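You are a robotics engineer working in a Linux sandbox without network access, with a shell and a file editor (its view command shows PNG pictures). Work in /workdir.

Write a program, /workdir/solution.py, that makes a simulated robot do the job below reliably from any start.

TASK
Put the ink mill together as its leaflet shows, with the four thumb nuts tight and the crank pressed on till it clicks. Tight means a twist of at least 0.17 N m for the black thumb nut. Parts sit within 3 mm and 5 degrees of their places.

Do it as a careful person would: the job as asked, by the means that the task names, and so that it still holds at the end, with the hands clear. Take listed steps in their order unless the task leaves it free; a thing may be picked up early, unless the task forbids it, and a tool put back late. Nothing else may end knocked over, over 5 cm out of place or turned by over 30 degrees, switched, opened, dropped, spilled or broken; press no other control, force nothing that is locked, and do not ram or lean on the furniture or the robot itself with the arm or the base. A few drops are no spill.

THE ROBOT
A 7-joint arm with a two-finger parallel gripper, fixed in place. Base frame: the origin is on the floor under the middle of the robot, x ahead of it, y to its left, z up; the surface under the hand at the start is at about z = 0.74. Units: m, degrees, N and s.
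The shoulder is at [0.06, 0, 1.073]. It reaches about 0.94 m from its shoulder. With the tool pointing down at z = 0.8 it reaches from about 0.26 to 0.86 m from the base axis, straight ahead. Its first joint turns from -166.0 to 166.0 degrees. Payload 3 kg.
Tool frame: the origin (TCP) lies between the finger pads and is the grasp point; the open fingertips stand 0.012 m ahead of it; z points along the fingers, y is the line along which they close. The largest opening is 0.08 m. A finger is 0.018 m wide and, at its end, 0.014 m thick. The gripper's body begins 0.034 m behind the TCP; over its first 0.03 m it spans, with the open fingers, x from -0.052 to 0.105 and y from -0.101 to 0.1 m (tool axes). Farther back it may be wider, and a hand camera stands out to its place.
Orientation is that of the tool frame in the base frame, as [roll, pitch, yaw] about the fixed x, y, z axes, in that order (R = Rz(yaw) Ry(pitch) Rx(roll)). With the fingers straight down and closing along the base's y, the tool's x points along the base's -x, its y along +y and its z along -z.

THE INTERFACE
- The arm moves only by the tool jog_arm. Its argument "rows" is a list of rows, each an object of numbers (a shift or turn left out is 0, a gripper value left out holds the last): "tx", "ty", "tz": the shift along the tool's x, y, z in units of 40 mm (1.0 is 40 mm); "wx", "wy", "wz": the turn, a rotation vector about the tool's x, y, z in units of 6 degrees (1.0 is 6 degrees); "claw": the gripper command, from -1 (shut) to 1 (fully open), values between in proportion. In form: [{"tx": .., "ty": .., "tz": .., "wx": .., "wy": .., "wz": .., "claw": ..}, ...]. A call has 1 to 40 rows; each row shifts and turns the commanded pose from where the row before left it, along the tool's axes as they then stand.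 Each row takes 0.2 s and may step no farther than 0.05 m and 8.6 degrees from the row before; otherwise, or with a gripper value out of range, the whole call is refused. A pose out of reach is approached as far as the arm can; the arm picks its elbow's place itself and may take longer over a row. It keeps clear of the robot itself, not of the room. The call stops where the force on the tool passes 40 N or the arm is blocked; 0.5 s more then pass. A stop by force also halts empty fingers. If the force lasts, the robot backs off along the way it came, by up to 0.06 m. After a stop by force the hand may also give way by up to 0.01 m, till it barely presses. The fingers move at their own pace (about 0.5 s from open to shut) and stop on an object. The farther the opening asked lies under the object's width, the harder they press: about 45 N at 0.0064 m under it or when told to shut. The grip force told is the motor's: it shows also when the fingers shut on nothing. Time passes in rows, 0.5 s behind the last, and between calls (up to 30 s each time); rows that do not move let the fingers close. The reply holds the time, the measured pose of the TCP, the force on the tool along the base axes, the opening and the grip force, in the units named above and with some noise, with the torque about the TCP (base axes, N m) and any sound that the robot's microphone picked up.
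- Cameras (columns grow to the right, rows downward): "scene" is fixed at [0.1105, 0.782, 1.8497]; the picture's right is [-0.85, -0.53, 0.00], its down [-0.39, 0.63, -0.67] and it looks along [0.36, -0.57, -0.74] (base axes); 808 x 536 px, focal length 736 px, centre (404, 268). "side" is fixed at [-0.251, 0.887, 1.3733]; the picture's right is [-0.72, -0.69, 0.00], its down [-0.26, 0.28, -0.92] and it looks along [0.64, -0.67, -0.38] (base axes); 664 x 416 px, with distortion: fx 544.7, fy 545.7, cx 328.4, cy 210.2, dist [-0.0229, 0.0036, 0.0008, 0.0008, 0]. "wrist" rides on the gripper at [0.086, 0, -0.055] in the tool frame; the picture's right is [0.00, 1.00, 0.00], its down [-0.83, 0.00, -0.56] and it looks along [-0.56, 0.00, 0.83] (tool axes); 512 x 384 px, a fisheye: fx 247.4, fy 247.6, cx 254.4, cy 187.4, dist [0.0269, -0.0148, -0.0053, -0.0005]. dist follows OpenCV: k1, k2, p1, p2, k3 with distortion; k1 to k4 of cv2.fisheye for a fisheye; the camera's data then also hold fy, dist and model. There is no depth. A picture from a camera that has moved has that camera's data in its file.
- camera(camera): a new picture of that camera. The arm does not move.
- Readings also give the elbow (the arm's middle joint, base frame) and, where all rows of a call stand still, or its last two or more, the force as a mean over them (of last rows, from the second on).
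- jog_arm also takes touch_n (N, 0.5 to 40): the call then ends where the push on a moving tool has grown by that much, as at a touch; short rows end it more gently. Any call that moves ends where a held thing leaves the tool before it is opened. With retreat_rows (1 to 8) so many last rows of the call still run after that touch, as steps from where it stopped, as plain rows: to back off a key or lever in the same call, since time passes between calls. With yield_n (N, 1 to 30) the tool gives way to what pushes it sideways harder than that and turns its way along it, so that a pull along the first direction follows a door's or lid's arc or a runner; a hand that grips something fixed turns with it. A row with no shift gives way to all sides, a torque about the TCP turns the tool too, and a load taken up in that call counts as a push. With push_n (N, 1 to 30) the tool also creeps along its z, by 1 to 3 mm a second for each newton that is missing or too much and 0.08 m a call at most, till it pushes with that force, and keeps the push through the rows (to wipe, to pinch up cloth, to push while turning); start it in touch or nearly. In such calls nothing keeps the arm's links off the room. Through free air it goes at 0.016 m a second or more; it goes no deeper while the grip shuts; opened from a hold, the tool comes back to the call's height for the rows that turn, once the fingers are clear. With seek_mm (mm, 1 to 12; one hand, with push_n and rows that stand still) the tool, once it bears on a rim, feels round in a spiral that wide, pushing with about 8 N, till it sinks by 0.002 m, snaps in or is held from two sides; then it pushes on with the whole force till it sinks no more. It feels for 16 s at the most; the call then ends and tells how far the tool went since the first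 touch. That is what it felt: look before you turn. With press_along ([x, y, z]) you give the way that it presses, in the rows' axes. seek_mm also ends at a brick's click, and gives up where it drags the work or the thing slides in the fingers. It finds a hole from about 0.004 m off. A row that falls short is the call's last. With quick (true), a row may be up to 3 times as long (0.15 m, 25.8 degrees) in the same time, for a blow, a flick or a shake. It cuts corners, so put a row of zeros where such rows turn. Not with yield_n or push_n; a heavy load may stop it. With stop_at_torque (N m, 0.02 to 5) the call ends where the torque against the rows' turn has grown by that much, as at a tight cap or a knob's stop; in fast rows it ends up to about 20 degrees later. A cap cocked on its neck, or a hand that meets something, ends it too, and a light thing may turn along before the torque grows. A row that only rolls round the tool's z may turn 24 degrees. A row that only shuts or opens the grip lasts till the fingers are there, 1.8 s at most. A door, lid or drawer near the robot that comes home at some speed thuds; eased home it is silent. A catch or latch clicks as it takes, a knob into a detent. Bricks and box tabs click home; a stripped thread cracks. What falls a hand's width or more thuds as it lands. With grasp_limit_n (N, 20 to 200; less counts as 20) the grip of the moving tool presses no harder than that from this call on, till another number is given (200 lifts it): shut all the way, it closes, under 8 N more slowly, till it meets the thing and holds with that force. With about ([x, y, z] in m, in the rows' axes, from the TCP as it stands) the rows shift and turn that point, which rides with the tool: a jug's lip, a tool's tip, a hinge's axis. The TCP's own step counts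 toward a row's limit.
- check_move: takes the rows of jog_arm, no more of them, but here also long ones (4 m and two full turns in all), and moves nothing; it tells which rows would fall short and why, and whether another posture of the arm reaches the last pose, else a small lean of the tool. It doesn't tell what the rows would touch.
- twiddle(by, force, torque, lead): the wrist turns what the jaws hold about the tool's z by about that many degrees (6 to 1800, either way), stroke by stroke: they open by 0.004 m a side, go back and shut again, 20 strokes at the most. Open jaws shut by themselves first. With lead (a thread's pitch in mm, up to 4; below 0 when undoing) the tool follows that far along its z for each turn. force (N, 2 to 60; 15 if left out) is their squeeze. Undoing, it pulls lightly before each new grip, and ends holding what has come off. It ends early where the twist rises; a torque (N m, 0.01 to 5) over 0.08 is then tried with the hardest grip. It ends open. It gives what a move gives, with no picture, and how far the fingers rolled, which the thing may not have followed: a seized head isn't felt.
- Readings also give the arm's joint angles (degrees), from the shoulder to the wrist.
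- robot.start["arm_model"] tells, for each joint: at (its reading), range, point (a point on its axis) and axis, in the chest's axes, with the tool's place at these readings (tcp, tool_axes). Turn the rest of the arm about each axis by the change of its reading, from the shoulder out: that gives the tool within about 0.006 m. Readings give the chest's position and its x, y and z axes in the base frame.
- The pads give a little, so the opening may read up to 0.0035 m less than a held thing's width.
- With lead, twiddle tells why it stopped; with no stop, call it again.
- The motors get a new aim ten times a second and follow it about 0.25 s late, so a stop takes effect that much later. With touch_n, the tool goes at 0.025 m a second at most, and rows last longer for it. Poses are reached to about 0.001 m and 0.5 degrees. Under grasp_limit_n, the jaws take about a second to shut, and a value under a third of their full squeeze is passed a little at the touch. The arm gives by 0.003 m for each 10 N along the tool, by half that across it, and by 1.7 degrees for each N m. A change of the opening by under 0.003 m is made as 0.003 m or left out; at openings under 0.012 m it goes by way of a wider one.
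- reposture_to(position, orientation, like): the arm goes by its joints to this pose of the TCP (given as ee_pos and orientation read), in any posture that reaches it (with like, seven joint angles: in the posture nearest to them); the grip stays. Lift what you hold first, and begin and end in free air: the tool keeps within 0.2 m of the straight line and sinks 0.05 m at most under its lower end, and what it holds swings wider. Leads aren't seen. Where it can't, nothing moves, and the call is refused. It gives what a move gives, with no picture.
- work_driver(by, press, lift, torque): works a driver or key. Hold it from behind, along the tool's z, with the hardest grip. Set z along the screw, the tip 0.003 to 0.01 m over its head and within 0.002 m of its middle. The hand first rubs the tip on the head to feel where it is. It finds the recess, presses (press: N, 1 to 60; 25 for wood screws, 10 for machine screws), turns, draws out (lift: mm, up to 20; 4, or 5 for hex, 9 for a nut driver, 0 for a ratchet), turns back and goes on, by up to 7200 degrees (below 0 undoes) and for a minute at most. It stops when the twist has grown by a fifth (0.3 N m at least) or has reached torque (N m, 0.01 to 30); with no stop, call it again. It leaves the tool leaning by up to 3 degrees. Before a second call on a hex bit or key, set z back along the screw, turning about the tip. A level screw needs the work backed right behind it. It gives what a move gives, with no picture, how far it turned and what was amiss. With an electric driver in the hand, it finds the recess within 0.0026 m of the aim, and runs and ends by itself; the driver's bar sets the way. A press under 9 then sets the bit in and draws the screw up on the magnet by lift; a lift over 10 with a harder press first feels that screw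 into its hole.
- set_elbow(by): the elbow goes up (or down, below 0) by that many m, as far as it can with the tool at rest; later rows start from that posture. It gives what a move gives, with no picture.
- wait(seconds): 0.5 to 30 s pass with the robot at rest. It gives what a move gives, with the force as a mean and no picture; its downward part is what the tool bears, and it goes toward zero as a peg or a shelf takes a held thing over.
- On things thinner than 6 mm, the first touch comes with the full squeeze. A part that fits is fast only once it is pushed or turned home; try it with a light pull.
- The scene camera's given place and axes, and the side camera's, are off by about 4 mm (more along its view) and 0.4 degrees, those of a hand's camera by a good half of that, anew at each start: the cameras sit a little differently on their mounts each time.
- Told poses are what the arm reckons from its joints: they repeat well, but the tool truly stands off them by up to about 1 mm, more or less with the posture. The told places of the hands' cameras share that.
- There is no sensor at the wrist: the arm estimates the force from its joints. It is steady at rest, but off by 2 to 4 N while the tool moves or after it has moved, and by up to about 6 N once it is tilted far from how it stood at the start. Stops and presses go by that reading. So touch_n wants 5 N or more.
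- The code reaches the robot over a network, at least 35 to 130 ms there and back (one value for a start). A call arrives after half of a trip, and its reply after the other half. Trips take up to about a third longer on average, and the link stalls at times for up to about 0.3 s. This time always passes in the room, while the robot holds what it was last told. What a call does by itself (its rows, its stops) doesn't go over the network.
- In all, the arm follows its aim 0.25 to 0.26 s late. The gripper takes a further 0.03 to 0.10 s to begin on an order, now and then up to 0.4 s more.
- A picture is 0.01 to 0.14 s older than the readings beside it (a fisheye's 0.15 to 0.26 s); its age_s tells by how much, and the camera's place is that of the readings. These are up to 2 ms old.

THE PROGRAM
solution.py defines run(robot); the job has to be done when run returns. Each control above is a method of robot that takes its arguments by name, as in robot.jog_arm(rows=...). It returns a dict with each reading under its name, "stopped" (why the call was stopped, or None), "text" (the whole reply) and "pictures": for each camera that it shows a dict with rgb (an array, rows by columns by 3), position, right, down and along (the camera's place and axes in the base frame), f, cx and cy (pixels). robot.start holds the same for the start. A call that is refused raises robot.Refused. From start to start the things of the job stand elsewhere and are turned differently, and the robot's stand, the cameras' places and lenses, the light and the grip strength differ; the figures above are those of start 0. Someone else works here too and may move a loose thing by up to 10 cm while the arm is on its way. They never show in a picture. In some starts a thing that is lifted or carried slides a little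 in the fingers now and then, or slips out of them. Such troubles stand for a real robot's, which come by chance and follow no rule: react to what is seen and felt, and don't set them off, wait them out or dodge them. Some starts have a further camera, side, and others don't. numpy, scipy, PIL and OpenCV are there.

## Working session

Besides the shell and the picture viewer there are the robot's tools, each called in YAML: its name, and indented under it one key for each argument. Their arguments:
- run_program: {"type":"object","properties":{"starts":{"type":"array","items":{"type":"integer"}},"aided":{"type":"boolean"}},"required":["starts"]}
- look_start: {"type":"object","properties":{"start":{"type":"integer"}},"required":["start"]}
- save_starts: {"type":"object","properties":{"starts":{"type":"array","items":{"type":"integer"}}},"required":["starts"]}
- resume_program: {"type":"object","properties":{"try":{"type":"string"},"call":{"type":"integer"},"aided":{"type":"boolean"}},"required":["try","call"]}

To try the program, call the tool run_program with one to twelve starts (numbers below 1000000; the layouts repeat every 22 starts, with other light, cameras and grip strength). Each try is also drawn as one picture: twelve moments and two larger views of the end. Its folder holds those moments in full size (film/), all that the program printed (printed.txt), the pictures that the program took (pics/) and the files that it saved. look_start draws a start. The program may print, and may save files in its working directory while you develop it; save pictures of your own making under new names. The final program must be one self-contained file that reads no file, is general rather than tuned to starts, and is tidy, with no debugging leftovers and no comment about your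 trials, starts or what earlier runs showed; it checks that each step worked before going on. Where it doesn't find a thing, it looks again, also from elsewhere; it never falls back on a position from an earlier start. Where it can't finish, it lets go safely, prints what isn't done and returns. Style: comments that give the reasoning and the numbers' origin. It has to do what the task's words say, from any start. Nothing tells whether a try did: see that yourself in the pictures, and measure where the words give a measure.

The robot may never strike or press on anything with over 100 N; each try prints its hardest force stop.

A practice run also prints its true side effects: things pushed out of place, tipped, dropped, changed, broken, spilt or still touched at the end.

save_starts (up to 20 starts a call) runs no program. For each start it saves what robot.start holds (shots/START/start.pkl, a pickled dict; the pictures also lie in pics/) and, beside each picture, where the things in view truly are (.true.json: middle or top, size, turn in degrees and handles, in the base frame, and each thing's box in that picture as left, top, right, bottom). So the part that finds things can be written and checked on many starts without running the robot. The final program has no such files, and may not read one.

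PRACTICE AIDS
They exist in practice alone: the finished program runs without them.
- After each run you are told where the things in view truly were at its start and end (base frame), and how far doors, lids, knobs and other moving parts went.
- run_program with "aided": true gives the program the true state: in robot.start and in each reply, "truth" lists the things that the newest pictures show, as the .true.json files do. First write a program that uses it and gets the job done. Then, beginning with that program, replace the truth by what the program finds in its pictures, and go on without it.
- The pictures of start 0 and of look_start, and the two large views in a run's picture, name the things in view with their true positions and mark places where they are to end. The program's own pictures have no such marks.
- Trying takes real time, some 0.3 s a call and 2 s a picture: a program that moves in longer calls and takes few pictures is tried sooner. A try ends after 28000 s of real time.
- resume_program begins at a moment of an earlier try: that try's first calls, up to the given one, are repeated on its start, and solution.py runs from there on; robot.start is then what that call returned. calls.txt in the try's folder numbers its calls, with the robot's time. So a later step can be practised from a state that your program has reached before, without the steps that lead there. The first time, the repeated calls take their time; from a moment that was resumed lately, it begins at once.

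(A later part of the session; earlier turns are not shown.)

```bash
cd /workdir/dev; cat p5_plan.py
```

```text
# ---------------------------------------------------------------- planning

RELEASE = 3 * MM  # how far each finger backs off a seated part
TALLEST = 0.135  # the finished mill (115 mm) and some air
HOVER = 0.055  # over a grip: the fingertips clear the part and the camera is near it
LINE_UP = 18  # mm before its narrow fit, where a part stops to be looked at: room for a slide

# Plans are weighed by cost. One point is 7 mm less room than the 10 mm that
# are wanted, or 10 degrees of skew, or 33 degrees of lean.
DETOUR = 5.0  # taking a part twice

# Manners of gripping: by how many degrees the line of closing is turned and
# tilted off the part's own, and by how many mm the hand stays back. The bolder
# ones are for the rim of the arm's reach, and are only tried above a cost.
SQUARE = [(0, 0, 0)]
SKEWED = [(0, 0, 7), (0, 0, 11), *sorted({
    (k * twist, j * tilt, 0) for j in SIDES for k in SIDES for twist, tilt in (
        (0, 8), (0, 16), (0, 24), (0, 32), (15, 0), (15, 12), (15, 24), (30, 0), (30, 12))})]
SHALLOW = [(twist, tilt, 7) for twist in range(-30, 31, 6) for tilt in range(-28, 29, 4)]
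MANNERS = ((SQUARE, 0), (SKEWED, 3.5), (SHALLOW, 2 * DETOUR))


@dataclasses.dataclass(eq=False)
class Part:
    kind: Kind
    T: np.ndarray
    mark: float = 1.0
    known: bool = True  # there is no doubt what it is and which way round it lies
    studied: bool = False  # it has been looked at from close by
    fitted: bool = False  # it is in the mill, or isn't to be moved at all
    jams: int = 0  # how often it wouldn't go in with its present grip
    faults: int = 0  # how often it was seen to sit badly in the mill
    detours: int = 0  # how often it was put down, upright, for a new grip
    failed: list = dataclasses.field(default_factory=list)  # grips that didn't work


@dataclasses.dataclass(eq=False)
class Seat:
    """A part's place in the mill's axes, and how it goes in."""
    kind: Kind
    at: tuple  # mm
    entry: float  # mm before that place, where the narrow fit begins
    turns: tuple = (pose(), turn(EZ, 180))  # the turns of the part that are all the same
    way: tuple = (0, 0, -1)
    short: float = 0.0  # mm before that place, where the fingers have to let go
    proud: float = 0.0  # mm before that place, from where it is screwed or clicked home
    tilt: float = 21.0  # the most that the tool may lean there

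    def poses(self, frame):
        return [frame @ pose(np.array(self.at) * MM) @ R for R in self.turns]

    def before(self, frame, mm):
        """The shift from the seat to so many mm before it."""
        return pose(-mm * MM * frame[:3, :3] @ self.way)


@dataclasses.dataclass
class Plan:
    part: Part
    cost: float
    grip: np.ndarray  # the tool's pose at the part
    width: float
    opening: float
    in_hand: np.ndarray  # the part's pose in the tool's axes, once the jaws have squared it
    goal: np.ndarray = None  # the part's pose when it is let go
    rest: np.ndarray = None  # where it then lies on the table; None if the goal is its seat


def leaflet_steps():
    """The seats in the order of the leaflet. The nuts are done up crosswise."""
    rolls = tuple(turn(EY, a) for a in range(-40, 41, 10))
    spins = tuple(turn(EZ, a) for a in range(0, 360, 30))
    return [
        # Lower down a wall hides the dish from the camera; the fingers meet the ribs round it.
        Seat(DISH, (-PITCH, 0, BASE_TOP), 22, short=0.5),
        *[Seat(BLOCK, (x, k * WALL_Y, SLOT_FLOOR), WALL_TOP - SLOT_FLOOR)
          for k in SIDES for x in (PITCH, 0, -PITCH)],
        *[Seat(ROLLER, (x, 0, AXLE_Z), 14, rolls) for x in (PITCH, -PITCH)],
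        Seat(DRIVE, (0, 0, AXLE_Z), 14, rolls),
        Seat(BAR, (0, -WALL_Y, WALL_TOP), STUD_TOP - WALL_TOP),
        Seat(BAR, (0, WALL_Y, WALL_TOP), STUD_TOP - WALL_TOP, short=10.5),  # a finger meets the gears
        *[Seat(NUT, (j * STUD_X, k * WALL_Y, BAR_TOP), STUD_TOP - BAR_TOP, spins, proud=7, tilt=4)
          for j, k in ((-1, -1), (1, 1), (1, -1), (-1, 1))],
        Seat(HOPPER, (PITCH / 2, 0, BAR_TOP), 10),
        Seat(GUARD, (0, GUARD_Y, BASE_TOP), 20, (pose(),), short=10),  # a finger meets the bar
        Seat(CRANK, (0, -68, AXLE_Z), 15, (ON_END, inv(ON_END), pose()), way=(0, 1, 0), proud=7),
    ]


def cheapest(plans):
    return min(filter(None, plans), key=lambda plan: plan.cost, default=None)


def on_pads(kind, in_hand, depth, slope):
    """Whether both pads lie that deep on skin that slopes toward the hand by less than `slope`."""
    skin, normals = apply(in_hand, kind.skin), kind.normals @ in_hand[:3, :3].T
    facing = normals[(np.abs(skin[:, 0]) < 0.009) & (skin[:, 2] < FINGERTIP - depth)
                     & (normals[:, 2] > -slope), 1]
    return np.any(facing > 0.6) and np.any(facing < -0.6)


def releases(plan):
    """Ways to let a held part go over the table: the cost, its pose then, and its pose at rest.

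    Near the table the hand can't lean far. So a part that is being stood up
    may be let go a little early and a little high, to topple the rest of the way.
    """
    kind, y, hand = plan.part.kind, plan.grip[:3, 1], hand_shape(plan.opening).corners
    level = unit(y * (1, 1, 0))
    held = turn(cross(y, level), angle(y, level)) @ plan.grip @ plan.in_hand
    for low, below, above in kind.rests_about(held, level):
        rest = kind.on_table(turn(level, low) @ held)
        if min(below, above) < 4 or angle((rest @ inv(plan.in_hand))[:3, 2], -EZ) > 95:
            continue
        for early in range(-35, 36, 5):
            if -0.75 * below <= early <= 0.75 * above:
                goal = kind.on_table(about(apply(rest, kind.centre), turn(level, early)) @ rest)
                T = goal @ inv(plan.in_hand)
                lean, least = angle(T[:3, 2], -EZ), TABLE_Z + np.where(hand[:, 2] < 0, 5, 0.5) * MM
                drop = max(0, np.max(least - apply(T, hand)[:, 2]))
                if drop < 0.01 and lean < 61:
                    cost = 0.11 * kind.tilt(rest) + 0.004 * early ** 2 + 0.3 * drop / MM + 0.01 * lean
                    yield cost, raised(goal, drop), rest


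class Bench:
    """What is known to stand on the table, and the ways of the hand between it."""

    def __init__(self, frame, leaflet):
        self.frame, self.leaflet = Part(FRAME, frame, fitted=True), Part(LEAFLET, leaflet, fitted=True)
        self.parts = [self.frame, self.leaflet]
        # Cells of 1 cm that may hold something unknown, such as the neighbour's
        # things. A cell is struck out once the table has been seen through it.
        cells = np.mgrid[-0.7:0.7:0.01, -0.7:0.7:0.01, 0.008:0.13:0.01].reshape(3, -1).T
        cells = apply(frame, cells)
        self.cells = cells[np.linalg.norm(cells[:, :2] - SHOULDER[:2], axis=1) < 1.0]
        self.doubted = np.zeros(len(self.cells), bool)  # it was seen, and not clear
        self.excused = np.zeros(len(self.cells), bool)  # it was seen against a known thing

    def cover(self, but=None):
        return [(p.kind.shape, p.T) for p in self.parts if p is not but]

    def loose(self, kind=None, known=None):
        """The parts that aren't fitted yet, the likeliest first."""
        return sorted((p for p in self.parts if not p.fitted
                       and kind in (None, p.kind) and known in (None, p.known)), key=lambda p: -p.mark)

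    def carve(self, view):
        grid = view.grid(4)
        known = covered(view, view.on_level(grid.reshape(-1, 2), TABLE_Z), self.cover(), 5 * MM)
        known = cv2.resize(np.float32(known).reshape(grid.shape[:2]), tuple(view.size)) > 0
        clear = cv2.erode(np.uint8(colour_maps(view)["table"]), np.ones((2, 2), np.uint8)) > 0
        pixels = view.project(self.cells)
        seen = view.inside(pixels) & shows(view, "open", pixels)
        u, v = np.clip(np.rint(pixels).astype(int), 0, view.size - 1).T
        keep = ~(seen & clear[v, u] & ~known[v, u])
        self.cells, self.doubted = self.cells[keep], (self.doubted | seen)[keep]
        self.excused = (self.excused | seen & known[v, u])[keep]

    def room(self, T, opening, but=None):
        """How far the hand at T keeps from the table and from the known things."""
        hand, back = hand_shape(round(opening, 3)), inv(T)
        elbow, wrist = posture(T)[:2]
        low = apply(T, hand.corners)[:, 2] - TABLE_Z
        # The fingertips have to come near the table; the rest should keep off it.
        least = min(low[hand.corners[:, 2] < 0].min() - 3 * MM, wrist[2] - TABLE_Z - FOREARM_RADIUS)
        for part in self.parts:
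            middle = apply(part.T, part.kind.middle)
            if part is but or np.linalg.norm(middle - T[:3, 3]) > part.kind.radius + 0.35:
                continue
            points = apply(part.T, part.kind.points[::4 if part is self.leaflet else 1])
            points = points[points[:, 2] > TABLE_Z + low.min() - 0.015]
            if len(points):
                way = unit(elbow - wrist)
                off = points - wrist - np.outer(np.maximum((points - wrist) @ way, 0), way)
                away = min(-hand.depth(apply(back, points)).max(),
                           np.sqrt((off * off).sum(1).min()) - FOREARM_RADIUS)
                least = min(least, away - 5 * MM * (part is self.leaflet))  # its top is seen from afar only
        return least

    def hits(self, T, opening):
        """How many of the cells that may hold something unknown lie in the hand at T."""
        cells = self.cells[self.doubted & ~self.excused]
        cells = cells[np.abs(cells - T[:3, 3]).max(1) < 0.2]
        return np.sum(hand_shape(round(opening, 3)).depth(apply(inv(T), cells)) > -3 * MM)

    def cost(self, T, opening, but=None, least=1.5 * MM):
        """What speaks against having the hand at T; infinite where it can't be there.

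        A few doubtful cells may be shadows, but 15 of them are worth a detour,
        and fewer once a grip on this part has failed.
        """
        if not within_reach(T) or (room := self.room(T, opening, but)) < least:
            return np.inf
        hits = self.hits(T, opening) * (1 + len(but.failed if but else ()))
        return (0.15 * max(0, 10 - room / MM) + 0.25 * min(hits, 40) + 0.5 * np.log1p(hits)
                + 0.5 * (not within_reach(T, -1)))

    def grip(self, part, hold, T, back):
        """The grip on a hold with the tool turned as in T and drawn back by so many mm, or None."""
        kind, (at, axis, width) = part.kind, hold
        at, line, y = apply(part.T, at), part.T[:3, :3] @ axis, T[:3, 1]
        line = line * np.sign(line @ y)
        skew, level = angle(line, y), abs(y[2]) < 0.01
        squared = about(at, turn(cross(line, y), skew)) @ part.T
        # A leaning fingertip reaches lower with its corner, so the hand stays higher.
        higher = level * (FINGERTIP * (-T[2, 2] - 1) + 0.009 * abs(T[2, 0]))
        T = raised(pose(at, T[:3, :3]), higher) @ shift(z=-back * MM)
        if (not all(within_reach(raised(T, up)) for up in (0.01, HOVER))
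                or any(alike(T, B, 0.015, 15) for B in part.failed)):
            return None
        skin = apply(inv(T) @ part.T, kind.skin)
        between = skin[(np.abs(skin[:, 0]) < 0.01) & (skin[:, 2] < FINGERTIP)
                       & (np.abs(skin[:, 1]) < width / 2 + 0.012), 1]
        needed = width if skew < 1 else 2 * np.abs(between).max(initial=width / 2)
        for play in (7 * MM, 4 * MM, 2.5 * MM):
            opening = round(min(max(needed + 2 * play, 0.013), 0.08), 3)
            hand, depth = hand_shape(opening), min(3 * MM, width)
            low = apply(T, hand.corners[hand.corners[:, 2] > 0])[:, 2].min()
            grip = T @ shift(z=max(TABLE_Z + 2 * MM - low, 0) / T[2, 2])
            lying, in_hand = inv(grip) @ part.T, inv(grip) @ squared
            # A round thing that is held above its middle would be squeezed out.
            if not (on_pads(kind, lying, depth, 1) and on_pads(kind, in_hand, depth, 0.1)):
                continue
            # The dish's shape is solid, so a finger inside its thin wall isn't tested.
            if width > 3 * MM and hand.depth(apply(lying, kind.points)).max() > -MM:
                continue
            cost = self.cost(grip, opening, part) + 0.1 * (7 - play / MM)
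            if cost < np.inf:
                if level and skew > 3 and any(overlap(kind, squared, *c, 0) for c in self.cover(part)):
                    return None
                cost += 0.03 * angle(T[:3, 2], -EZ) + 0.1 * skew + 0.2 * back
                return Plan(part, cost, grip, width, opening, in_hand)
        return None

    def grips(self, part, manner):
        """The ways to take a part where it lies.

        The hand may always lean about the line of closing. With a skew that
        line is also turned or tilted, and the part gives way as the jaws shut.
        """
        found = []
        for rank, hold in enumerate(part.kind.holds):
            line = part.T[:3, :3] @ hold[1]
            if abs(line[2]) > 0.35:
                continue
            all_round = part.kind in (NUT, HOPPER) and not hold[0][:2].any() and abs(part.T[2, 2]) > 0.9
            for side, (twist, tilt, back), lean in itertools.product(SIDES, manner, range(-60, 61, 10)):
                if twist and all_round:
                    continue
                y = apply(turn(EZ, twist), unit(side * line * (1, 1, 0)))
                T = turn(y, lean) @ pose(R=np.array([cross(y, -EZ), y, -EZ]).T) @ turn(EX, tilt)
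                if plan := self.grip(part, hold, T, back):
                    plan.cost += 0.3 * (rank > 0 and not all_round)
                    # Held at a slant, the hopper shows the camera only one of its holes.
                    plan.cost += part.kind is HOPPER and np.abs(hold[1]).max() < 0.99
                    found.append(plan)
        return found

    def direct(self, seat, grips):
        """The best grip that also suits the seat, or None."""
        best, frame = None, self.frame.T
        for plan, goal in itertools.product(grips, seat.poses(frame)):
            T = seat.before(frame, seat.short) @ goal @ inv(plan.in_hand)
            lean = angle(T[:3, 2], -EZ)
            cost = plan.cost + 0.06 * lean
            if lean > seat.tilt or plan.width < 0.01 or (best and cost >= best.cost):
                continue
            # A nut has to turn about the tool's axis, and the hand has most
            # room for that with its camera on the robot's side.
            if seat.kind is NUT and (np.hypot(*plan.in_hand[:2, 3]) > 2.5 * MM or abs(polar(T)[5]) > 31):
                continue
            if seat.kind is CRANK and np.linalg.norm(plan.in_hand[:3, 3]) > 0.03:
                continue  # only a hold on the hub pushes it straight
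            cost += max(self.cost(seat.before(frame, mm) @ T, plan.width + 2 * RELEASE, plan.part, MM / 2)
                        for mm in (0, seat.entry + LINE_UP - seat.short))
            if cost < (best.cost if best else np.inf):
                best = dataclasses.replace(plan, cost=cost, goal=goal, rest=None)
        return best

    def free_spots(self, part):
        """Places on bare table at a handy distance, the roomiest first."""
        bearing = heading(self.frame.T[:3, 3] - SHOULDER)
        spots = np.array([from_polar((r, bearing + a, TABLE_Z, 0, 0, 0))[:3, 3]
                          for r in np.arange(0.40, 0.73, 0.02) for a in range(-30, 31, 2)])
        taken = [apply(p.T, p.kind.points[::5]) for p in self.parts if p is not part]
        taken = np.concatenate([*taken, self.cells[self.cells[:, 2] < TABLE_Z + 0.01]])
        free = cKDTree(taken[:, :2]).query(spots[:, :2])[0] - part.kind.radius
        # The hand reaches 0.11 m sideways, from 4 cm up.
        roomy = cKDTree(taken[taken[:, 2] > TABLE_Z + 0.04, :2]).query(spots[:, :2])[0] - 0.08
        merit = (np.minimum(np.minimum(free, roomy), 0.05)
                 - 0.03 * np.linalg.norm(spots - part.T[:3, 3], axis=1))
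        return [spots[k] for k in np.argsort(-merit) if free[k] > 0.01][:24:6]

    def aside(self, seat, grips):
        """The best way to put a part down on a free spot, upright or nearer to it; or None.

        If it can, it is left turned as in its seat, so that the next grip suits both.
        """
        if not grips:
            return None
        best, part = None, grips[0].part
        ways = sorted(((plan.cost + cost + DETOUR * (1 + part.detours), plan, goal, rest)
                       for plan in grips for cost, goal, rest in releases(plan)), key=lambda w: w[0])
        wanted = [T[:3, :3] for T in seat.poses(self.frame.T)] if seat.kind is part.kind else []
        for (least, plan, goal, rest), spot, yaw in itertools.product(
                ways[:60], self.free_spots(part), range(0, 360, 30)):
            if best and least >= best.cost:
                break
            there = shift(*spot[:2]) @ turn(EZ, yaw) @ shift(*-apply(rest, part.kind.middle)[:2])
            goal, rest = there @ goal, there @ rest
            cost = least + 0.001 * min(yaw, 360 - yaw) + 0.25 * min(
                (3 - np.sum(R * rest[:3, :3]) for R in wanted), default=0)
            if not best or cost < best.cost:
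                cost += self.cost(goal @ inv(plan.in_hand), plan.opening, part)
                if cost < (best.cost if best else np.inf):
                    best = dataclasses.replace(plan, cost=cost, goal=goal, rest=rest)
        return best

    def plan(self, parts, seat, near=None):
        """Takes one of the parts straight to the seat if that is handy, else to a better place first.

        Grips `near` the given one are preferred, so that the hand doesn't waver.
        """
        best = None
        for manner, above in MANNERS:
            if best and best.cost < above:
                break
            grips = [self.grips(part, manner) for part in parts]
            for plan in itertools.chain(*grips):
                plan.cost += near is not None and not alike(plan.grip, near, 0.015, 12)
            fitting = [plan for plan in itertools.chain(*grips) if plan.part.kind is seat.kind]
            best = cheapest([best, self.direct(seat, sorted(fitting, key=lambda plan: plan.cost))])
            if not best or best.cost > DETOUR:
                best = cheapest([best, *(self.aside(seat, some) for some in grips)])
        return best

    def make_way(self, part, seat):
        """A plan to move a neighbour that keeps the hand from the part, or None."""
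        plans = []
        for other in self.loose(known=True):
            apart = np.linalg.norm((other.T - part.T)[:2, 3]) - other.kind.radius - part.kind.radius
            if other is not part and apart < 0.08:
                self.parts.remove(other)
                freed = self.grips(part, SQUARE) or self.grips(part, SKEWED)
                self.parts.append(other)
                if freed:
                    plans.append(self.plan([other], seat))
        return cheapest(plans)

    def overlooks(self, spin):
        """Free poses for views of the whole work area. From 0.21 m up they overlap by about half."""
        for x, y in ((0, 0), (0, 1), (-1, 1), (-1, 0), (-1, -1), (0, -1)):
            far, bearing = polar(self.frame.T @ shift(0.25 * x - 0.02, 0.27 * y) @ DOWN)[:2]
            for pull in (0, 0.05, 0.1, 0.15):
                T = from_polar((np.clip(far, 0.32, 0.77) - pull, bearing, TABLE_Z + 0.21, 0, 0, spin))
                if self.cost(T, 0.08, least=0.01) < np.inf:
                    yield T
                    break

    def viewpoints(self, part):
        """Free poses from which the camera sees a part close up: broadside, and then at a slant."""
        x, y, _ = apply(part.T, part.kind.middle)
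        top = apply(part.T, part.kind.shape.corners)[:, 2].max()
        for turns in ((90, 270), (30, 150, 210, 330)):
            stops = []
            for a, up, pull in itertools.product(turns, (0.05, 0.09, 0.14), np.arange(0, 0.25, 0.04)):
                T = shift(x, y, top + up) @ turn(EZ, heading(part.T[:3, 0]) + a) @ shift(-0.035) @ DOWN
                T = from_polar(polar(T) - (pull, 0, 0, 0, 0, 0))
                stops.append((self.cost(T, 0.08, least=0.01) + 20 * (up + pull), T))
            cost, T = min(stops, key=lambda stop: stop[0])
            if cost < np.inf:
                yield T

    def route(self, A, B, opening, held=None):
        """Rows from A to B: up, across in an arc round the robot, and down; or None.

        The way is drawn in toward the robot or raised till it has room. `held` is a plan.
        """
        load = apply(held.in_hand, held.part.kind.shape.corners) if held else np.zeros((1, 3))
        hang = max(FINGERTIP, *(np.max(T[2, 3] - apply(T, load)[:, 2]) for T in (A, B)))
        a, b, best = polar(A), polar(B), None
        tries = [(0, 0)] if alike(A, B, 0.03, 20) else []
        tries += [(TABLE_Z + TALLEST + hang + more, pull)
                  for more in (0, 0.06) for pull in (0, 0.06, 0.12, 0.2)]
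        for height, pull in tries:
            stops, poses = [a, b], []
            if height:
                tops = [eased(np.r_[x[:2], max(height, min(a[2], b[2])), x[3:]]) for x in (a, b)]
                inner = [np.r_[max(x[0] - pull, min(x[0], 0.4)), x[1:]] for x in tops]
                stops = [a, tops[0], *inner, tops[1], b]
            for x, y in zip(stops, stops[1:]):
                change = np.abs(y - x)
                far = np.linalg.norm([change[0], max(x[0], y[0]) * np.radians(change[1]), change[2]])
                turned = abs(y[1] + y[5] - x[1] - x[5]) + np.hypot(*change[3:5]) + 0.8 * change[1]
                n = int(np.ceil(max(far / 0.035, turned / 7.5) - 0.01))  # within a row's limits
                poses += [from_polar(x + (y - x) * (k + 1) / n) for k in range(n)]
            room = 0.012
            for T in poses[:-1]:
                if T[2, 3] > height - MM:
                    room = min(room, self.room(T, opening, held and held.part),
                               -LEAFLET.shape.depth(apply(inv(self.leaflet.T) @ T, load)).max(),
                               1 if within_reach(T, 1) else -1)
            if not best or room > best[0]:
                best = room, poses
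            if room >= 0.012:
                break
        return [*best[1], B] if best[0] > 0 else None
```

```bash
cd /workdir/dev; cat p3_find.py
```

```text
# ---------------------------------------------------------------- finding things

TABLE_Z = 0.74  # told by the task
SHOULDER = np.array([0.06, 0.0, 1.073])

# Hue (degrees), saturation and brightness of each colour, as ranges, after the
# picture has been divided by the colour of the table around it.
COLOURS = {
    "green": ((100, 180), (0.16, 1), (0, 9)),
    "blue": ((205, 240), (0.22, 1), (0.2, 9)),
    "brass": ((31, 62), (0.25, 1), (0.2, 9)),
    "brown": ((10, 32), (0.25, 0.78), (0.15, 1.0)),
    "copper": ((10, 36), (0.48, 1), (0.3, 9)),
    "red": ((-15, 12), (0.35, 1), (0.2, 9)),
    "black": ((-60, 300), (0, 0.25), (0, 0.63)),
    "sheen": ((-60, 300), (0, 0.25), (0, 0.88)),  # black that faces up
    "white": ((-60, 300), (0, 0.18), (1.16, 9)),
    "shiny": ((-60, 300), (0, 0.18), (1.12, 9)),  # steel that faces up
    "steel": ((-60, 300), (0, 0.2), (0, 9)),
    "dull": ((-60, 300), (0, 0.2), (0, 1.3)),
    "table": ((-60, 300), (0, 0.12), (0.62, 1.2)),
}


def tints(view):
    """Red and blue against green (logarithms) at every fourth pixel, and where these may be the table's."""
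    grid, small = view.grid(4), view.smooth[::4, ::4] + 1
    plain = view.inside(grid) & (small.min(2) > 0.55 * small.max(2)) & (small.max(2) > 30)
    near = plain & (np.linalg.norm(view.on_level(grid, TABLE_Z)[..., :2] - (0.45, 0), axis=-1) < 0.5)
    return np.log(small[..., ::2] / small[..., 1:2]), plain, near if near.sum() > 500 else plain


def table_tint(view):
    """In a wide view the table has the commonest plain colour: climbs to the peak of the tints."""
    tint, _, near = tints(view)
    peak = np.median(tint[near], axis=0)
    for width in (0.1, 0.06, 0.04):
        weights = np.exp(-0.5 * np.sum((tint[near] - peak) ** 2, axis=1) / width ** 2)
        peak = np.average(tint[near], axis=0, weights=weights + 1e-9)
    return peak


def colour_maps(view):
    """For each colour a map of the picture that tells where it shows; "open" is what isn't covered."""
    if not hasattr(view, "maps"):
        peak = table_tint(view) if view.tint is None else view.tint
        tint, plain, near = tints(view)
        grey = np.exp(-0.5 * np.sum((tint - peak) ** 2, axis=2) / 0.04 ** 2) * plain
        grid, green = view.grid(4), view.smooth[::4, ::4, 1] + 1
        light = np.full_like(green, np.median(green[grey * near >= 0.5 * np.max(grey * near)]))
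        for width, blur in ((0.35, 16), (0.15, 7)):  # follow the shadows, pass over the things
            w = (grey * np.exp(-0.5 * (np.log(green / light) / width) ** 2)).astype(np.float32)
            light = ((cv2.GaussianBlur(w * green, (0, 0), blur) + 0.01 * light)
                     / (cv2.GaussianBlur(w, (0, 0), blur) + 0.01))
        table = cv2.resize(light, tuple(view.size))[..., None] * np.exp([peak[0], 0, peak[1]])
        hsv = cv2.cvtColor(((view.smooth + 1) / table).astype(np.float32), cv2.COLOR_RGB2HSV)
        hsv[..., 0] = (hsv[..., 0] + 60) % 360 - 60
        view.hsv = hsv  #DEV
        seen = view.inside(view.grid())
        view.maps = {name: (cv2.inRange(hsv, *np.array(box, float).T) > 0) & seen
                     for name, box in COLOURS.items()}
        behind = covered(view, view.eye + view.rays(grid).reshape(-1, 3), view.cover, MM)
        view.maps["open"] = seen & (cv2.resize(np.float32(behind).reshape(grid.shape[:2]),
                                               tuple(view.size)) == 0)
    return view.maps


def edge_maps(view):
    """For each of eight directions, how steep an edge runs across it near each pixel, 0 to 1."""
    if not hasattr(view, "slopes"):
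        gx, gy = (cv2.Sobel(view.smooth, -1, *d, scale=0.125) for d in ((1, 0), (0, 1)))
        view.slopes = []
        for a in np.arange(8) * np.pi / 8:
            along, over = (np.sqrt(((gx * c + gy * s) ** 2).sum(2))
                           for c, s in ((np.cos(a), np.sin(a)), (-np.sin(a), np.cos(a))))
            slope = np.maximum(over - along, 0).astype(np.float32)
            view.slopes.append(cv2.blur(cv2.dilate(slope / (slope + 8), np.ones((3, 3))), (3, 3)))
        view.slopes = np.array(view.slopes)
    return view.slopes


def shows(view, colour, pixels):
    """Whether these pixels have that colour."""
    u, v = np.clip(np.rint(pixels).astype(int), 0, view.size - 1).T
    return colour_maps(view)[colour][v, u]


def blobs(view, colour, cover):
    """Patches of a colour: the area (m^2), points on the table behind it, whether it is cut short.

    The patches are taken a second time without their thin parts, which may
    join a thing to a shadow or to its neighbour.
    """
    maps, found = colour_maps(view), []
    v, u = np.nonzero(maps[colour] & maps["open"])
    floor = view.on_level(np.c_[u, v], TABLE_Z)
    keep = np.flatnonzero((np.linalg.norm(floor[:, :2] - SHOULDER[:2], axis=1) < 1.05)  # in reach
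                          & (unit(floor - view.eye)[:, 2] < -0.55))  # not seen at too flat an angle
    keep = keep[~covered(view, floor[keep], cover, 2 * MM)]
    v, u, floor = v[keep], u[keep], floor[keep]
    area = (np.linalg.norm(floor - view.eye, axis=1) / view.focal[0]) ** 2
    mask = np.zeros(view.rgb.shape[:2], np.uint8)
    mask[v, u] = 1
    border = cv2.dilate(np.uint8(~maps["open"] | (maps[colour] & (mask == 0))),
                        np.ones((5, 5), np.uint8))[v, u] > 0
    for thin in (3, 11):
        disc = cv2.getStructuringElement(cv2.MORPH_ELLIPSE, (thin, thin))
        core = cv2.dilate(cv2.morphologyEx(mask, cv2.MORPH_OPEN, disc), np.ones((3, 3), np.uint8))
        label = cv2.connectedComponents(core)[1][v, u]
        for k in np.flatnonzero(np.bincount(label, minlength=1) > 15):
            size, blob = area[label == k].sum(), floor[label == k]
            if k and not any(np.linalg.norm(blob.mean(0) - b.mean(0)) < 0.004 for _, b, _ in found):
                found.append((size, blob[::len(blob) // 120 + 1],
                              thin > 3 or border[label == k].any()))
    return found


class Kind:
    """One kind of part: its shape, the colours that give it away and the ways it can lie.

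    `rests` are turns of the shape, the usual ones first, and `usual` is their
    number; `period` is the turn about the vertical that leaves it looking the
    same. A hold is a place for the TCP, the line of closing and the width there.
    """

    def __init__(self, name, shape, seeds, period, rests=(pose(),), usual=1, holds=(), grain=2.0):
        self.name, self.shape, self.period, self.usual = name, shape, period, usual
        self.holds = [(np.array(at) * MM, axis, width * MM) for at, axis, width in holds]
        self.skin, self.normals, self.colours = shape.skin(grain * MM)
        self.seeds = {c: (self.skin[self.colours == c].mean(0),  # its middle, its mean outline
                          np.sum(self.colours == c) * (grain * MM) ** 2 / 4) for c in seeds}
        self.middle, self.radius = shape.middle, shape.radius
        self.centre = self.skin.mean(0)  # near enough its centre of mass
        self.rests = [shift(z=R[2, 3] - apply(pose(R=R[:3, :3]), shape.corners)[:, 2].min())
                      @ pose(R=R[:3, :3]) for R in rests]
        painted = np.flatnonzero(self.colours != None)  # noqa: E711
        self.painted = painted[::len(painted) // 500 + 1]
        self.core = (self.skin - 1.5 * MM * self.normals)[self.painted]
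        self.points = np.r_[shape.skin(4 * MM)[0], shape.corners]  # what the hand may not touch

    def on_table(self, T):
        """The pose moved up or down till the part touches the table."""
        return raised(T, TABLE_Z - apply(T, self.shape.corners)[:, 2].min())

    def tilt(self, T):
        """By how many degrees the part lies off its usual rests."""
        return min(angle(T[2, :3], rest[2, :3]) for rest in self.rests[:self.usual])

    def rests_about(self, T, axis):
        """The turns about a level axis after which the part lies still on the table.

        These are the lows of its centre of mass. With each comes how far it
        could be tipped either way and still fall back. All are in degrees.
        """
        angles = np.arange(-180, 180)
        arms = (self.shape.corners - self.centre) @ T[:3, :3].T
        height = -(np.outer(np.cos(np.radians(angles)), arms[:, 2])
                   + np.outer(np.sin(np.radians(angles)), arms @ cross(EZ, axis))).min(1)
        rising = np.roll(height, -1) > height
        highs = angles[np.roll(rising, 1) & ~rising]
        return [(low, ((low - highs) % 360).min(), ((highs - low) % 360).min())
                for low in angles[rising & ~np.roll(rising, 1)]]

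    def likeness(self, view, T, cover=None):
        """The share of the part's visible skin that has the right colour.

        With `cover` given, also tells what share of the skin is in sight at all.
        """
        eye, pick = apply(inv(T), view.eye), self.painted
        facing = np.sum(unit(eye - self.skin[pick]) * self.normals[pick], axis=1)
        pick, facing = pick[facing > 0.2], facing[facing > 0.2]
        if cover is not None:
            own = self.shape.hides(self.skin[pick], eye)
            pick, facing = pick[~own], facing[~own]
        world = apply(T, self.skin[pick])
        pixels = view.project(world)
        weight = facing * view.inside(pixels) * (
            shows(view, "open", pixels) if cover is None
            else ~covered(view, world, [*cover, *view.cover]))
        right, colours = np.zeros(len(pick)), self.colours[pick]
        up = self.normals[pick] @ T[2, :3] > 0.75  # the light comes from above
        colours[((colours == "shiny") | (colours == "white")) & ~up] = "steel"
        colours[(colours == "black") & up] = "sheen"
        for colour in set(colours):
            right[colours == colour] = shows(view, colour, pixels[colours == colour])
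        share = weight @ right / max(weight.sum(), 1e-9)
        return share if cover is None else (share, weight.sum() / max(facing.sum(), 1e-9))


# A find's mark is a product of three shares (see `examine`): over SURE each is
# about 0.8 or more; under LIKELY, 0.7 each, it is taken for a brush or a shadow.
SURE, LIKELY = 0.55, 0.33

# How far a thing may be from where it is expected: along x, y, z (m) and about them (rad).
ON_TABLE = (0.02, 0.02, 1e-6, 1e-6, 1e-6, 0.5)
PROPPED = (0.01, 0.01, 0.01, 0.2, 0.2, 0.3)  # it has fallen against another thing
NARROW, WIDE = (5, 3, 2), (14, 8, 4, 2, 2)  # how many pixels away edges are sought, round by round


def fit(shape, views, T, spread=ON_TABLE, reaches=NARROW, cover=(), axes=None):
    """Moves a shape till its edges meet those in the views.

    `spread` tells how far it may well lie from T, along and about `axes`: by
    default the base's axes, through the shape's middle. Gives the pose and
    the share of its edges that were seen.
    """
    if axes is None:
        axes = pose(apply(T, shape.corners.mean(0)))
    rest, x = inv(axes) @ T, np.zeros(6)
    for reach in reaches:
        edges = [Edges(v, shape, axes @ motion(x) @ rest, reach, [*cover, *v.cover]) for v in views]

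        def misses(y):
            return np.concatenate([e.misses(axes @ motion(y) @ rest) for e in edges])

        x = solve(misses, np.concatenate([e.weight for e in edges]), x, spread, 0.45 * reach)
    T = axes @ motion(x) @ rest
    return T, np.average([e.support(T) for e in edges], weights=[len(e.points) + 1e-9 for e in edges])


def guesses(kind, view, blob, colour, rest):
    """Poses of a part, resting that way, that would explain a blob; the best first."""
    anchor = apply(rest, kind.seeds[colour][0])
    middle = blob.mean(0) + anchor[2] / (view.eye[2] - TABLE_Z) * (view.eye - blob.mean(0))

    def posed(x):
        return (shift(*middle[:2], TABLE_Z) @ turn(EZ, x[2])
                @ shift(x[0] - anchor[0], x[1] - anchor[1]) @ rest)

    @functools.lru_cache(maxsize=None)
    def outline(yaw):
        eye = apply(inv(posed((0, 0, yaw))), view.eye)
        points, tangents = (a[::len(a) // 150 + 1] for a in kind.shape.outline(eye))
        return np.array([points, points + MM * tangents])

    def merit(x):
        T = posed(x)
        at, beyond = view.project(apply(T, outline(round(x[2], -1))))
        way = np.rint(np.arctan2(*(beyond - at).T[::-1]) * 8 / np.pi).astype(int) % 8
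        u, v = np.clip(np.rint(at).astype(int), 0, view.size - 1).T
        return (edge_maps(view)[way, v, u].mean() * kind.likeness(view, T)
                * covered(view, blob, [(kind.shape, T)], 1.5 * MM).mean())

    step = min(15, np.degrees(0.008 / kind.radius))
    period = kind.period if rest is kind.rests[0] else 360
    yaws = np.linspace(0, period, max(1, int(period / step)), endpoint=False)
    merits = np.array([merit((0, 0, a)) for a in yaws])
    peaks = np.flatnonzero((merits >= np.roll(merits, 1)) & (merits >= np.roll(merits, -1))
                           & (merits > max(0.05, 0.7 * merits.max())))
    found = []
    for k in sorted(peaks, key=lambda k: -merits[k])[:3]:
        x, best = np.array([0, 0, yaws[k]]), merits[k]
        for size in (6, 2):
            for move in np.diag([size * MM, size * MM, step * size / 12 * (period > 0)]):
                for sign in SIDES:
                    while move.any() and (better := merit(x + sign * move)) > best + 1e-3:
                        x, best = x + sign * move, better
        found.append((best, posed(x)))
    return [T for best, T in sorted(found, key=lambda f: -f[0]) if best > 0.1]


def on_bare_table(kind, view, T, cover):
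    """The share of a narrow band round the part that shows the table."""
    eye, own = apply(inv(T), view.eye), kind.skin[::len(kind.skin) // 150 + 1]
    u, v = across(kind.middle - eye)
    band = np.concatenate([own + 6 * MM * way for way in (u, v, -u, -v)])
    band = apply(T, band[~kind.shape.hides(eye + 2 * (band - eye), eye, 2 * MM)])
    pixels = view.project(band)
    pixels = pixels[view.inside(pixels)]
    pixels = pixels[~covered(view, view.on_level(pixels, TABLE_Z), [*cover, *view.cover], 2 * MM)]
    return (np.sum(shows(view, "dull", pixels)) + 1) / (len(pixels) + 1)


def overlap(kind, T, shape, place, share=0.05):
    """Whether a part at T would lie inside another thing."""
    T = inv(place) @ T
    return (np.linalg.norm(apply(T, kind.middle) - shape.middle) < kind.radius + shape.radius
            and np.mean(shape.depth(apply(T, kind.core)) > 0) > share)


def examine(kind, views, T, cover, reaches=NARROW, spread=ON_TABLE):
    """Fits a part that lies on the table to the views that show it best.

    Gives its pose and a mark from 0 to 1: the share of its edges that are
    seen, times the share of its skin that has the right colour, times the
    share of bare table round it.
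    """
    middle = apply(T, kind.middle)
    near = [v for v in views if v.inside(v.project(middle), 8)]
    near = sorted(near, key=lambda v: np.linalg.norm(v.eye - middle) / v.focal[0])[:4]
    sight = [kind.likeness(v, T, cover)[1] / np.linalg.norm(v.eye - middle) for v in near]
    best = [near[k] for k in np.argsort(sight)[::-1][:2] if sight[k] > 0.65 * max(sight) > 0]
    if not best:
        return T, 0.0
    T, support = fit(kind.shape, best, T, spread, reaches, cover)
    if any(overlap(kind, T, shape, place) for shape, place in cover):
        return T, 0.0
    shares, seen = np.array([kind.likeness(v, T, cover) for v in best]).T
    shares *= [min(1, 1.25 * on_bare_table(kind, v, T, cover)) for v in best]
    return T, support * np.average(shares, weights=seen + 1e-9) * min(1, 1.7 * seen.max())


def examine_fallen(kind, views, T, cover, reaches=NARROW):
    """As `examine`, for a part that may also lean on something. That has to fit clearly better."""
    flat, mark = examine(kind, views, T, cover, reaches)
    if mark < 0.7:
        propped, other = examine(kind, views, flat, cover, WIDE, PROPPED)
        low = apply(propped, kind.shape.corners)[:, 2].min() - TABLE_Z
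        if -0.003 < low < 0.025 and 0.8 * other > mark:
            return propped, 0.8 * other
    return flat, mark


def detect(kinds, views, cover, fallen=False):
    """Parts of these kinds in the views, outside `cover`: (mark, kind, pose), the best first.

    Parts that have `fallen` may lie any way up.
    """
    patches = []
    for colour in {c for kind in kinds for c in kind.seeds}:
        for view in views:
            for area, blob, cut in blobs(view, colour, cover):
                pixel = np.linalg.norm(blob.mean(0) - view.eye) / view.focal[0]
                patches.append(((cut, pixel), view, colour, area, blob))
    found = []
    for _, view, colour, area, blob in sorted(patches, key=lambda p: p[0]):
        sure = [(kind.shape, T) for mark, kind, T in found if mark > SURE]
        if covered(view, blob, sure, 3 * MM).mean() > 0.85:
            continue
        for kind in kinds:
            if colour in kind.seeds and 0.2 < area / kind.seeds[colour][1] < 2.5:
                for rest in kind.rests[:None if fallen else kind.usual]:
                    for T in guesses(kind, view, blob, colour, rest):
                        others = [other for other in sure if not overlap(kind, T, *other)]
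                        T, mark = (examine_fallen if fallen else examine)(
                            kind, views, T, [*cover, *others])
                        found.append((mark, kind, T))
    kept = []
    for mark, kind, T in sorted(found, key=lambda f: -f[0]):
        if mark > 0.6 * LIKELY and not any(overlap(kind, T, k.shape, place) for _, k, place in kept):
            kept.append((mark, kind, T))
    return kept


def identify(kind, views, T, cover):
    """Makes sure from close views how a part lies near T: as thought, end for end, or another way up."""
    middle = apply(T, kind.middle)
    found = [examine_fallen(kind, views, about(middle, turn(EZ, a)) @ T, cover, WIDE) for a in (0, 180)]
    found += [(other, mark) for mark, _, other in detect([kind], views, cover, fallen=True)
              if np.linalg.norm(apply(other, kind.middle) - middle) < kind.radius + 0.01]
    note("identify", [(f[1], kind.tilt(f[0])) for f in found])  #DEV
    return max(found, key=lambda f: f[1])


def calibrate(pictures, frame, covers):
    """The hand camera's true seat and the frame's pose, from pictures round the frame."""
    spread = [3 * MM] * 3 + [0.007] * 3 + [0.02, 0.02, 0.3 * MM, 1e-3, 1e-3, 0.1]
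    x, views = np.zeros(12), [View(p) for p in pictures]
    for reach in (16, 10, 6, 4, 3, 2, 2):
        for v in views:
            v.T = v.told @ motion(x[:6])
        edges = [Edges(v, FRAME.shape, frame @ motion(x[6:]), reach, c) for v, c in zip(views, covers)]

        def misses(y):
            return np.concatenate([e.misses(frame @ motion(y[6:]), e.view.told @ motion(y[:6]))
                                   for e in edges])

        x = solve(misses, np.concatenate([e.weight for e in edges]), x, spread, 0.45 * reach)
    frame = frame @ motion(x[6:])
    return motion(x[:6]), frame, np.mean([e.support(frame) for e in edges])


def find_leaflet(view, frame):
    """The leaflet stands by the frame and faces the robot; its rim is brighter than all round it."""
    rim, way = LEAFLET.shape.points[::4], LEAFLET.shape.tangents[::4]
    inward = 0.012 * unit(np.cross(way, np.cross(rim.mean(0) - rim, way)))
    light = np.log(cv2.GaussianBlur(view.smooth.mean(2), (0, 0), 1.5) + 5)
    places = np.mgrid[-0.4:0.41:0.02, -0.4:0.41:0.02, 0:1].reshape(3, -1).T + frame[:3, 3]
    found = []
    for yaw in heading(frame[:3, 3] - SHOULDER) + np.arange(-60, 61, 5):
        a, b = (view.project(apply(turn(EZ, yaw), rim + k * inward) + places[:, None]) for k in SIDES)
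        step = np.tanh(5 * (view.sample(b, light) - view.sample(a, light)))
        merit = np.mean(step * view.inside(a) * view.inside(b), axis=1)
        found.append((merit.max(), pose(places[merit.argmax()]) @ turn(EZ, yaw)))
    merit, T = max(found, key=lambda f: f[0])
    return fit(LEAFLET.shape, [view], T, reaches=(8, 5, 3, 2))[0] if merit > 0.45 else None


def round_holds(z, width):
    return [((0, 0, z), turn(EZ, a)[:3, 0], width) for a in range(0, 180, 30)]


ON_SIDE, ON_END, UPSIDE_DOWN = turn(EX, 90), turn(EY, 90), turn(EX, 180)
ON_RACK, ON_ARM = shift(z=5.3 * MM), shift(z=-2.4 * MM)  # the crank lies on its arm, not its hub
LEAFLET = Kind("leaflet", leaflet_shape(), [], 360, grain=10)
FRAME = Kind("frame", frame_shape(), ["green"], 360, grain=4)

# The heights of the holds keep the fingertips (12 mm beyond the TCP) above
# what lies round the part in the mill: ribs, collars, the cap bars. The later
# holds are for parts that are hemmed in or have fallen over.
DISH = Kind("dish", dish_shape(), ["blue"], 180, holds=[
    ((0, 0, 20.5), EX, 54), *[((0, k * 38.3, 18), EY, 2.5) for k in SIDES],
    *[((k * 25.6, 0, 18), EX, 2.5) for k in SIDES]])
BLOCK = Kind("bearing block", block_shape(), ["brass"], 180, (pose(), ON_SIDE, ON_END, UPSIDE_DOWN),
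             holds=[((0, 0, 15), EY, 14.8), ((0, 0, 14), EX, 25.8)], grain=1.5)
ROLLER = Kind("white roller", roller_shape(False), ["white"], 360, (ON_RACK, pose()),
              holds=[((0, 4, 4), EX, 36.4), ((0, 0, 21.5), EY, 55)])
DRIVE = Kind("drive roller", roller_shape(True), ["brown"], 360, (ON_RACK, pose()),
             holds=[((0, 0, 21.5), EY, 55), ((0, 4, 4), EX, 36.4)])
BAR = Kind("cap bar", bar_shape(), ["shiny"], 180, (pose(), ON_SIDE), holds=[
    ((0, 0, 15.5), EY, 14), *[((k * 42, 0, 14), EY, 14) for k in SIDES],
    *[((0, 0, z), EX, 41.6) for z in (25.5, 21)], ((0, 0, 6), EZ, 12)])
NUT = Kind("thumb nut", nut_shape(), ["black"], 0, (pose(), UPSIDE_DOWN, ON_SIDE, turn(EX, 46.5)),
           holds=round_holds(14.5, 23.4))
HOPPER = Kind("hopper", hopper_shape(), ["copper"], 180, (pose(), turn(EY, 68), UPSIDE_DOWN),
              holds=round_holds(33, 44) + [((0, k * 45, 12), EX, 26) for k in SIDES])
GUARD = Kind("guard", guard_shape(), ["red"], 360, (pose(), ON_SIDE, inv(ON_SIDE)), grain=3, holds=[
    ((0, 0, 75), EY, 15.8), *[((k * 62, 0, 70), EY, 15.8) for k in SIDES],
    *[((k * 66.2, 0, z), EX, 13.4) for k in SIDES for z in (10, 50)]])
CRANK = Kind("crank", crank_shape(), ["brown"], 360,
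             (ON_ARM @ ON_END, ON_ARM @ inv(ON_END), inv(ON_SIDE)), usual=2, holds=[
                 ((0, -17, 0), EZ, 17.8), ((0, -19.5, 0), EZ, 17.8), ((0, -25, -39.6), EZ, 14.5),
                 ((0, -3, -24), EY, 5.5), ((0, -14, 0), EX, 17.8)])
WANTED = {DISH: 1, BLOCK: 6, ROLLER: 2, DRIVE: 1, BAR: 2, NUT: 4, HOPPER: 1, GUARD: 1, CRANK: 1}
```

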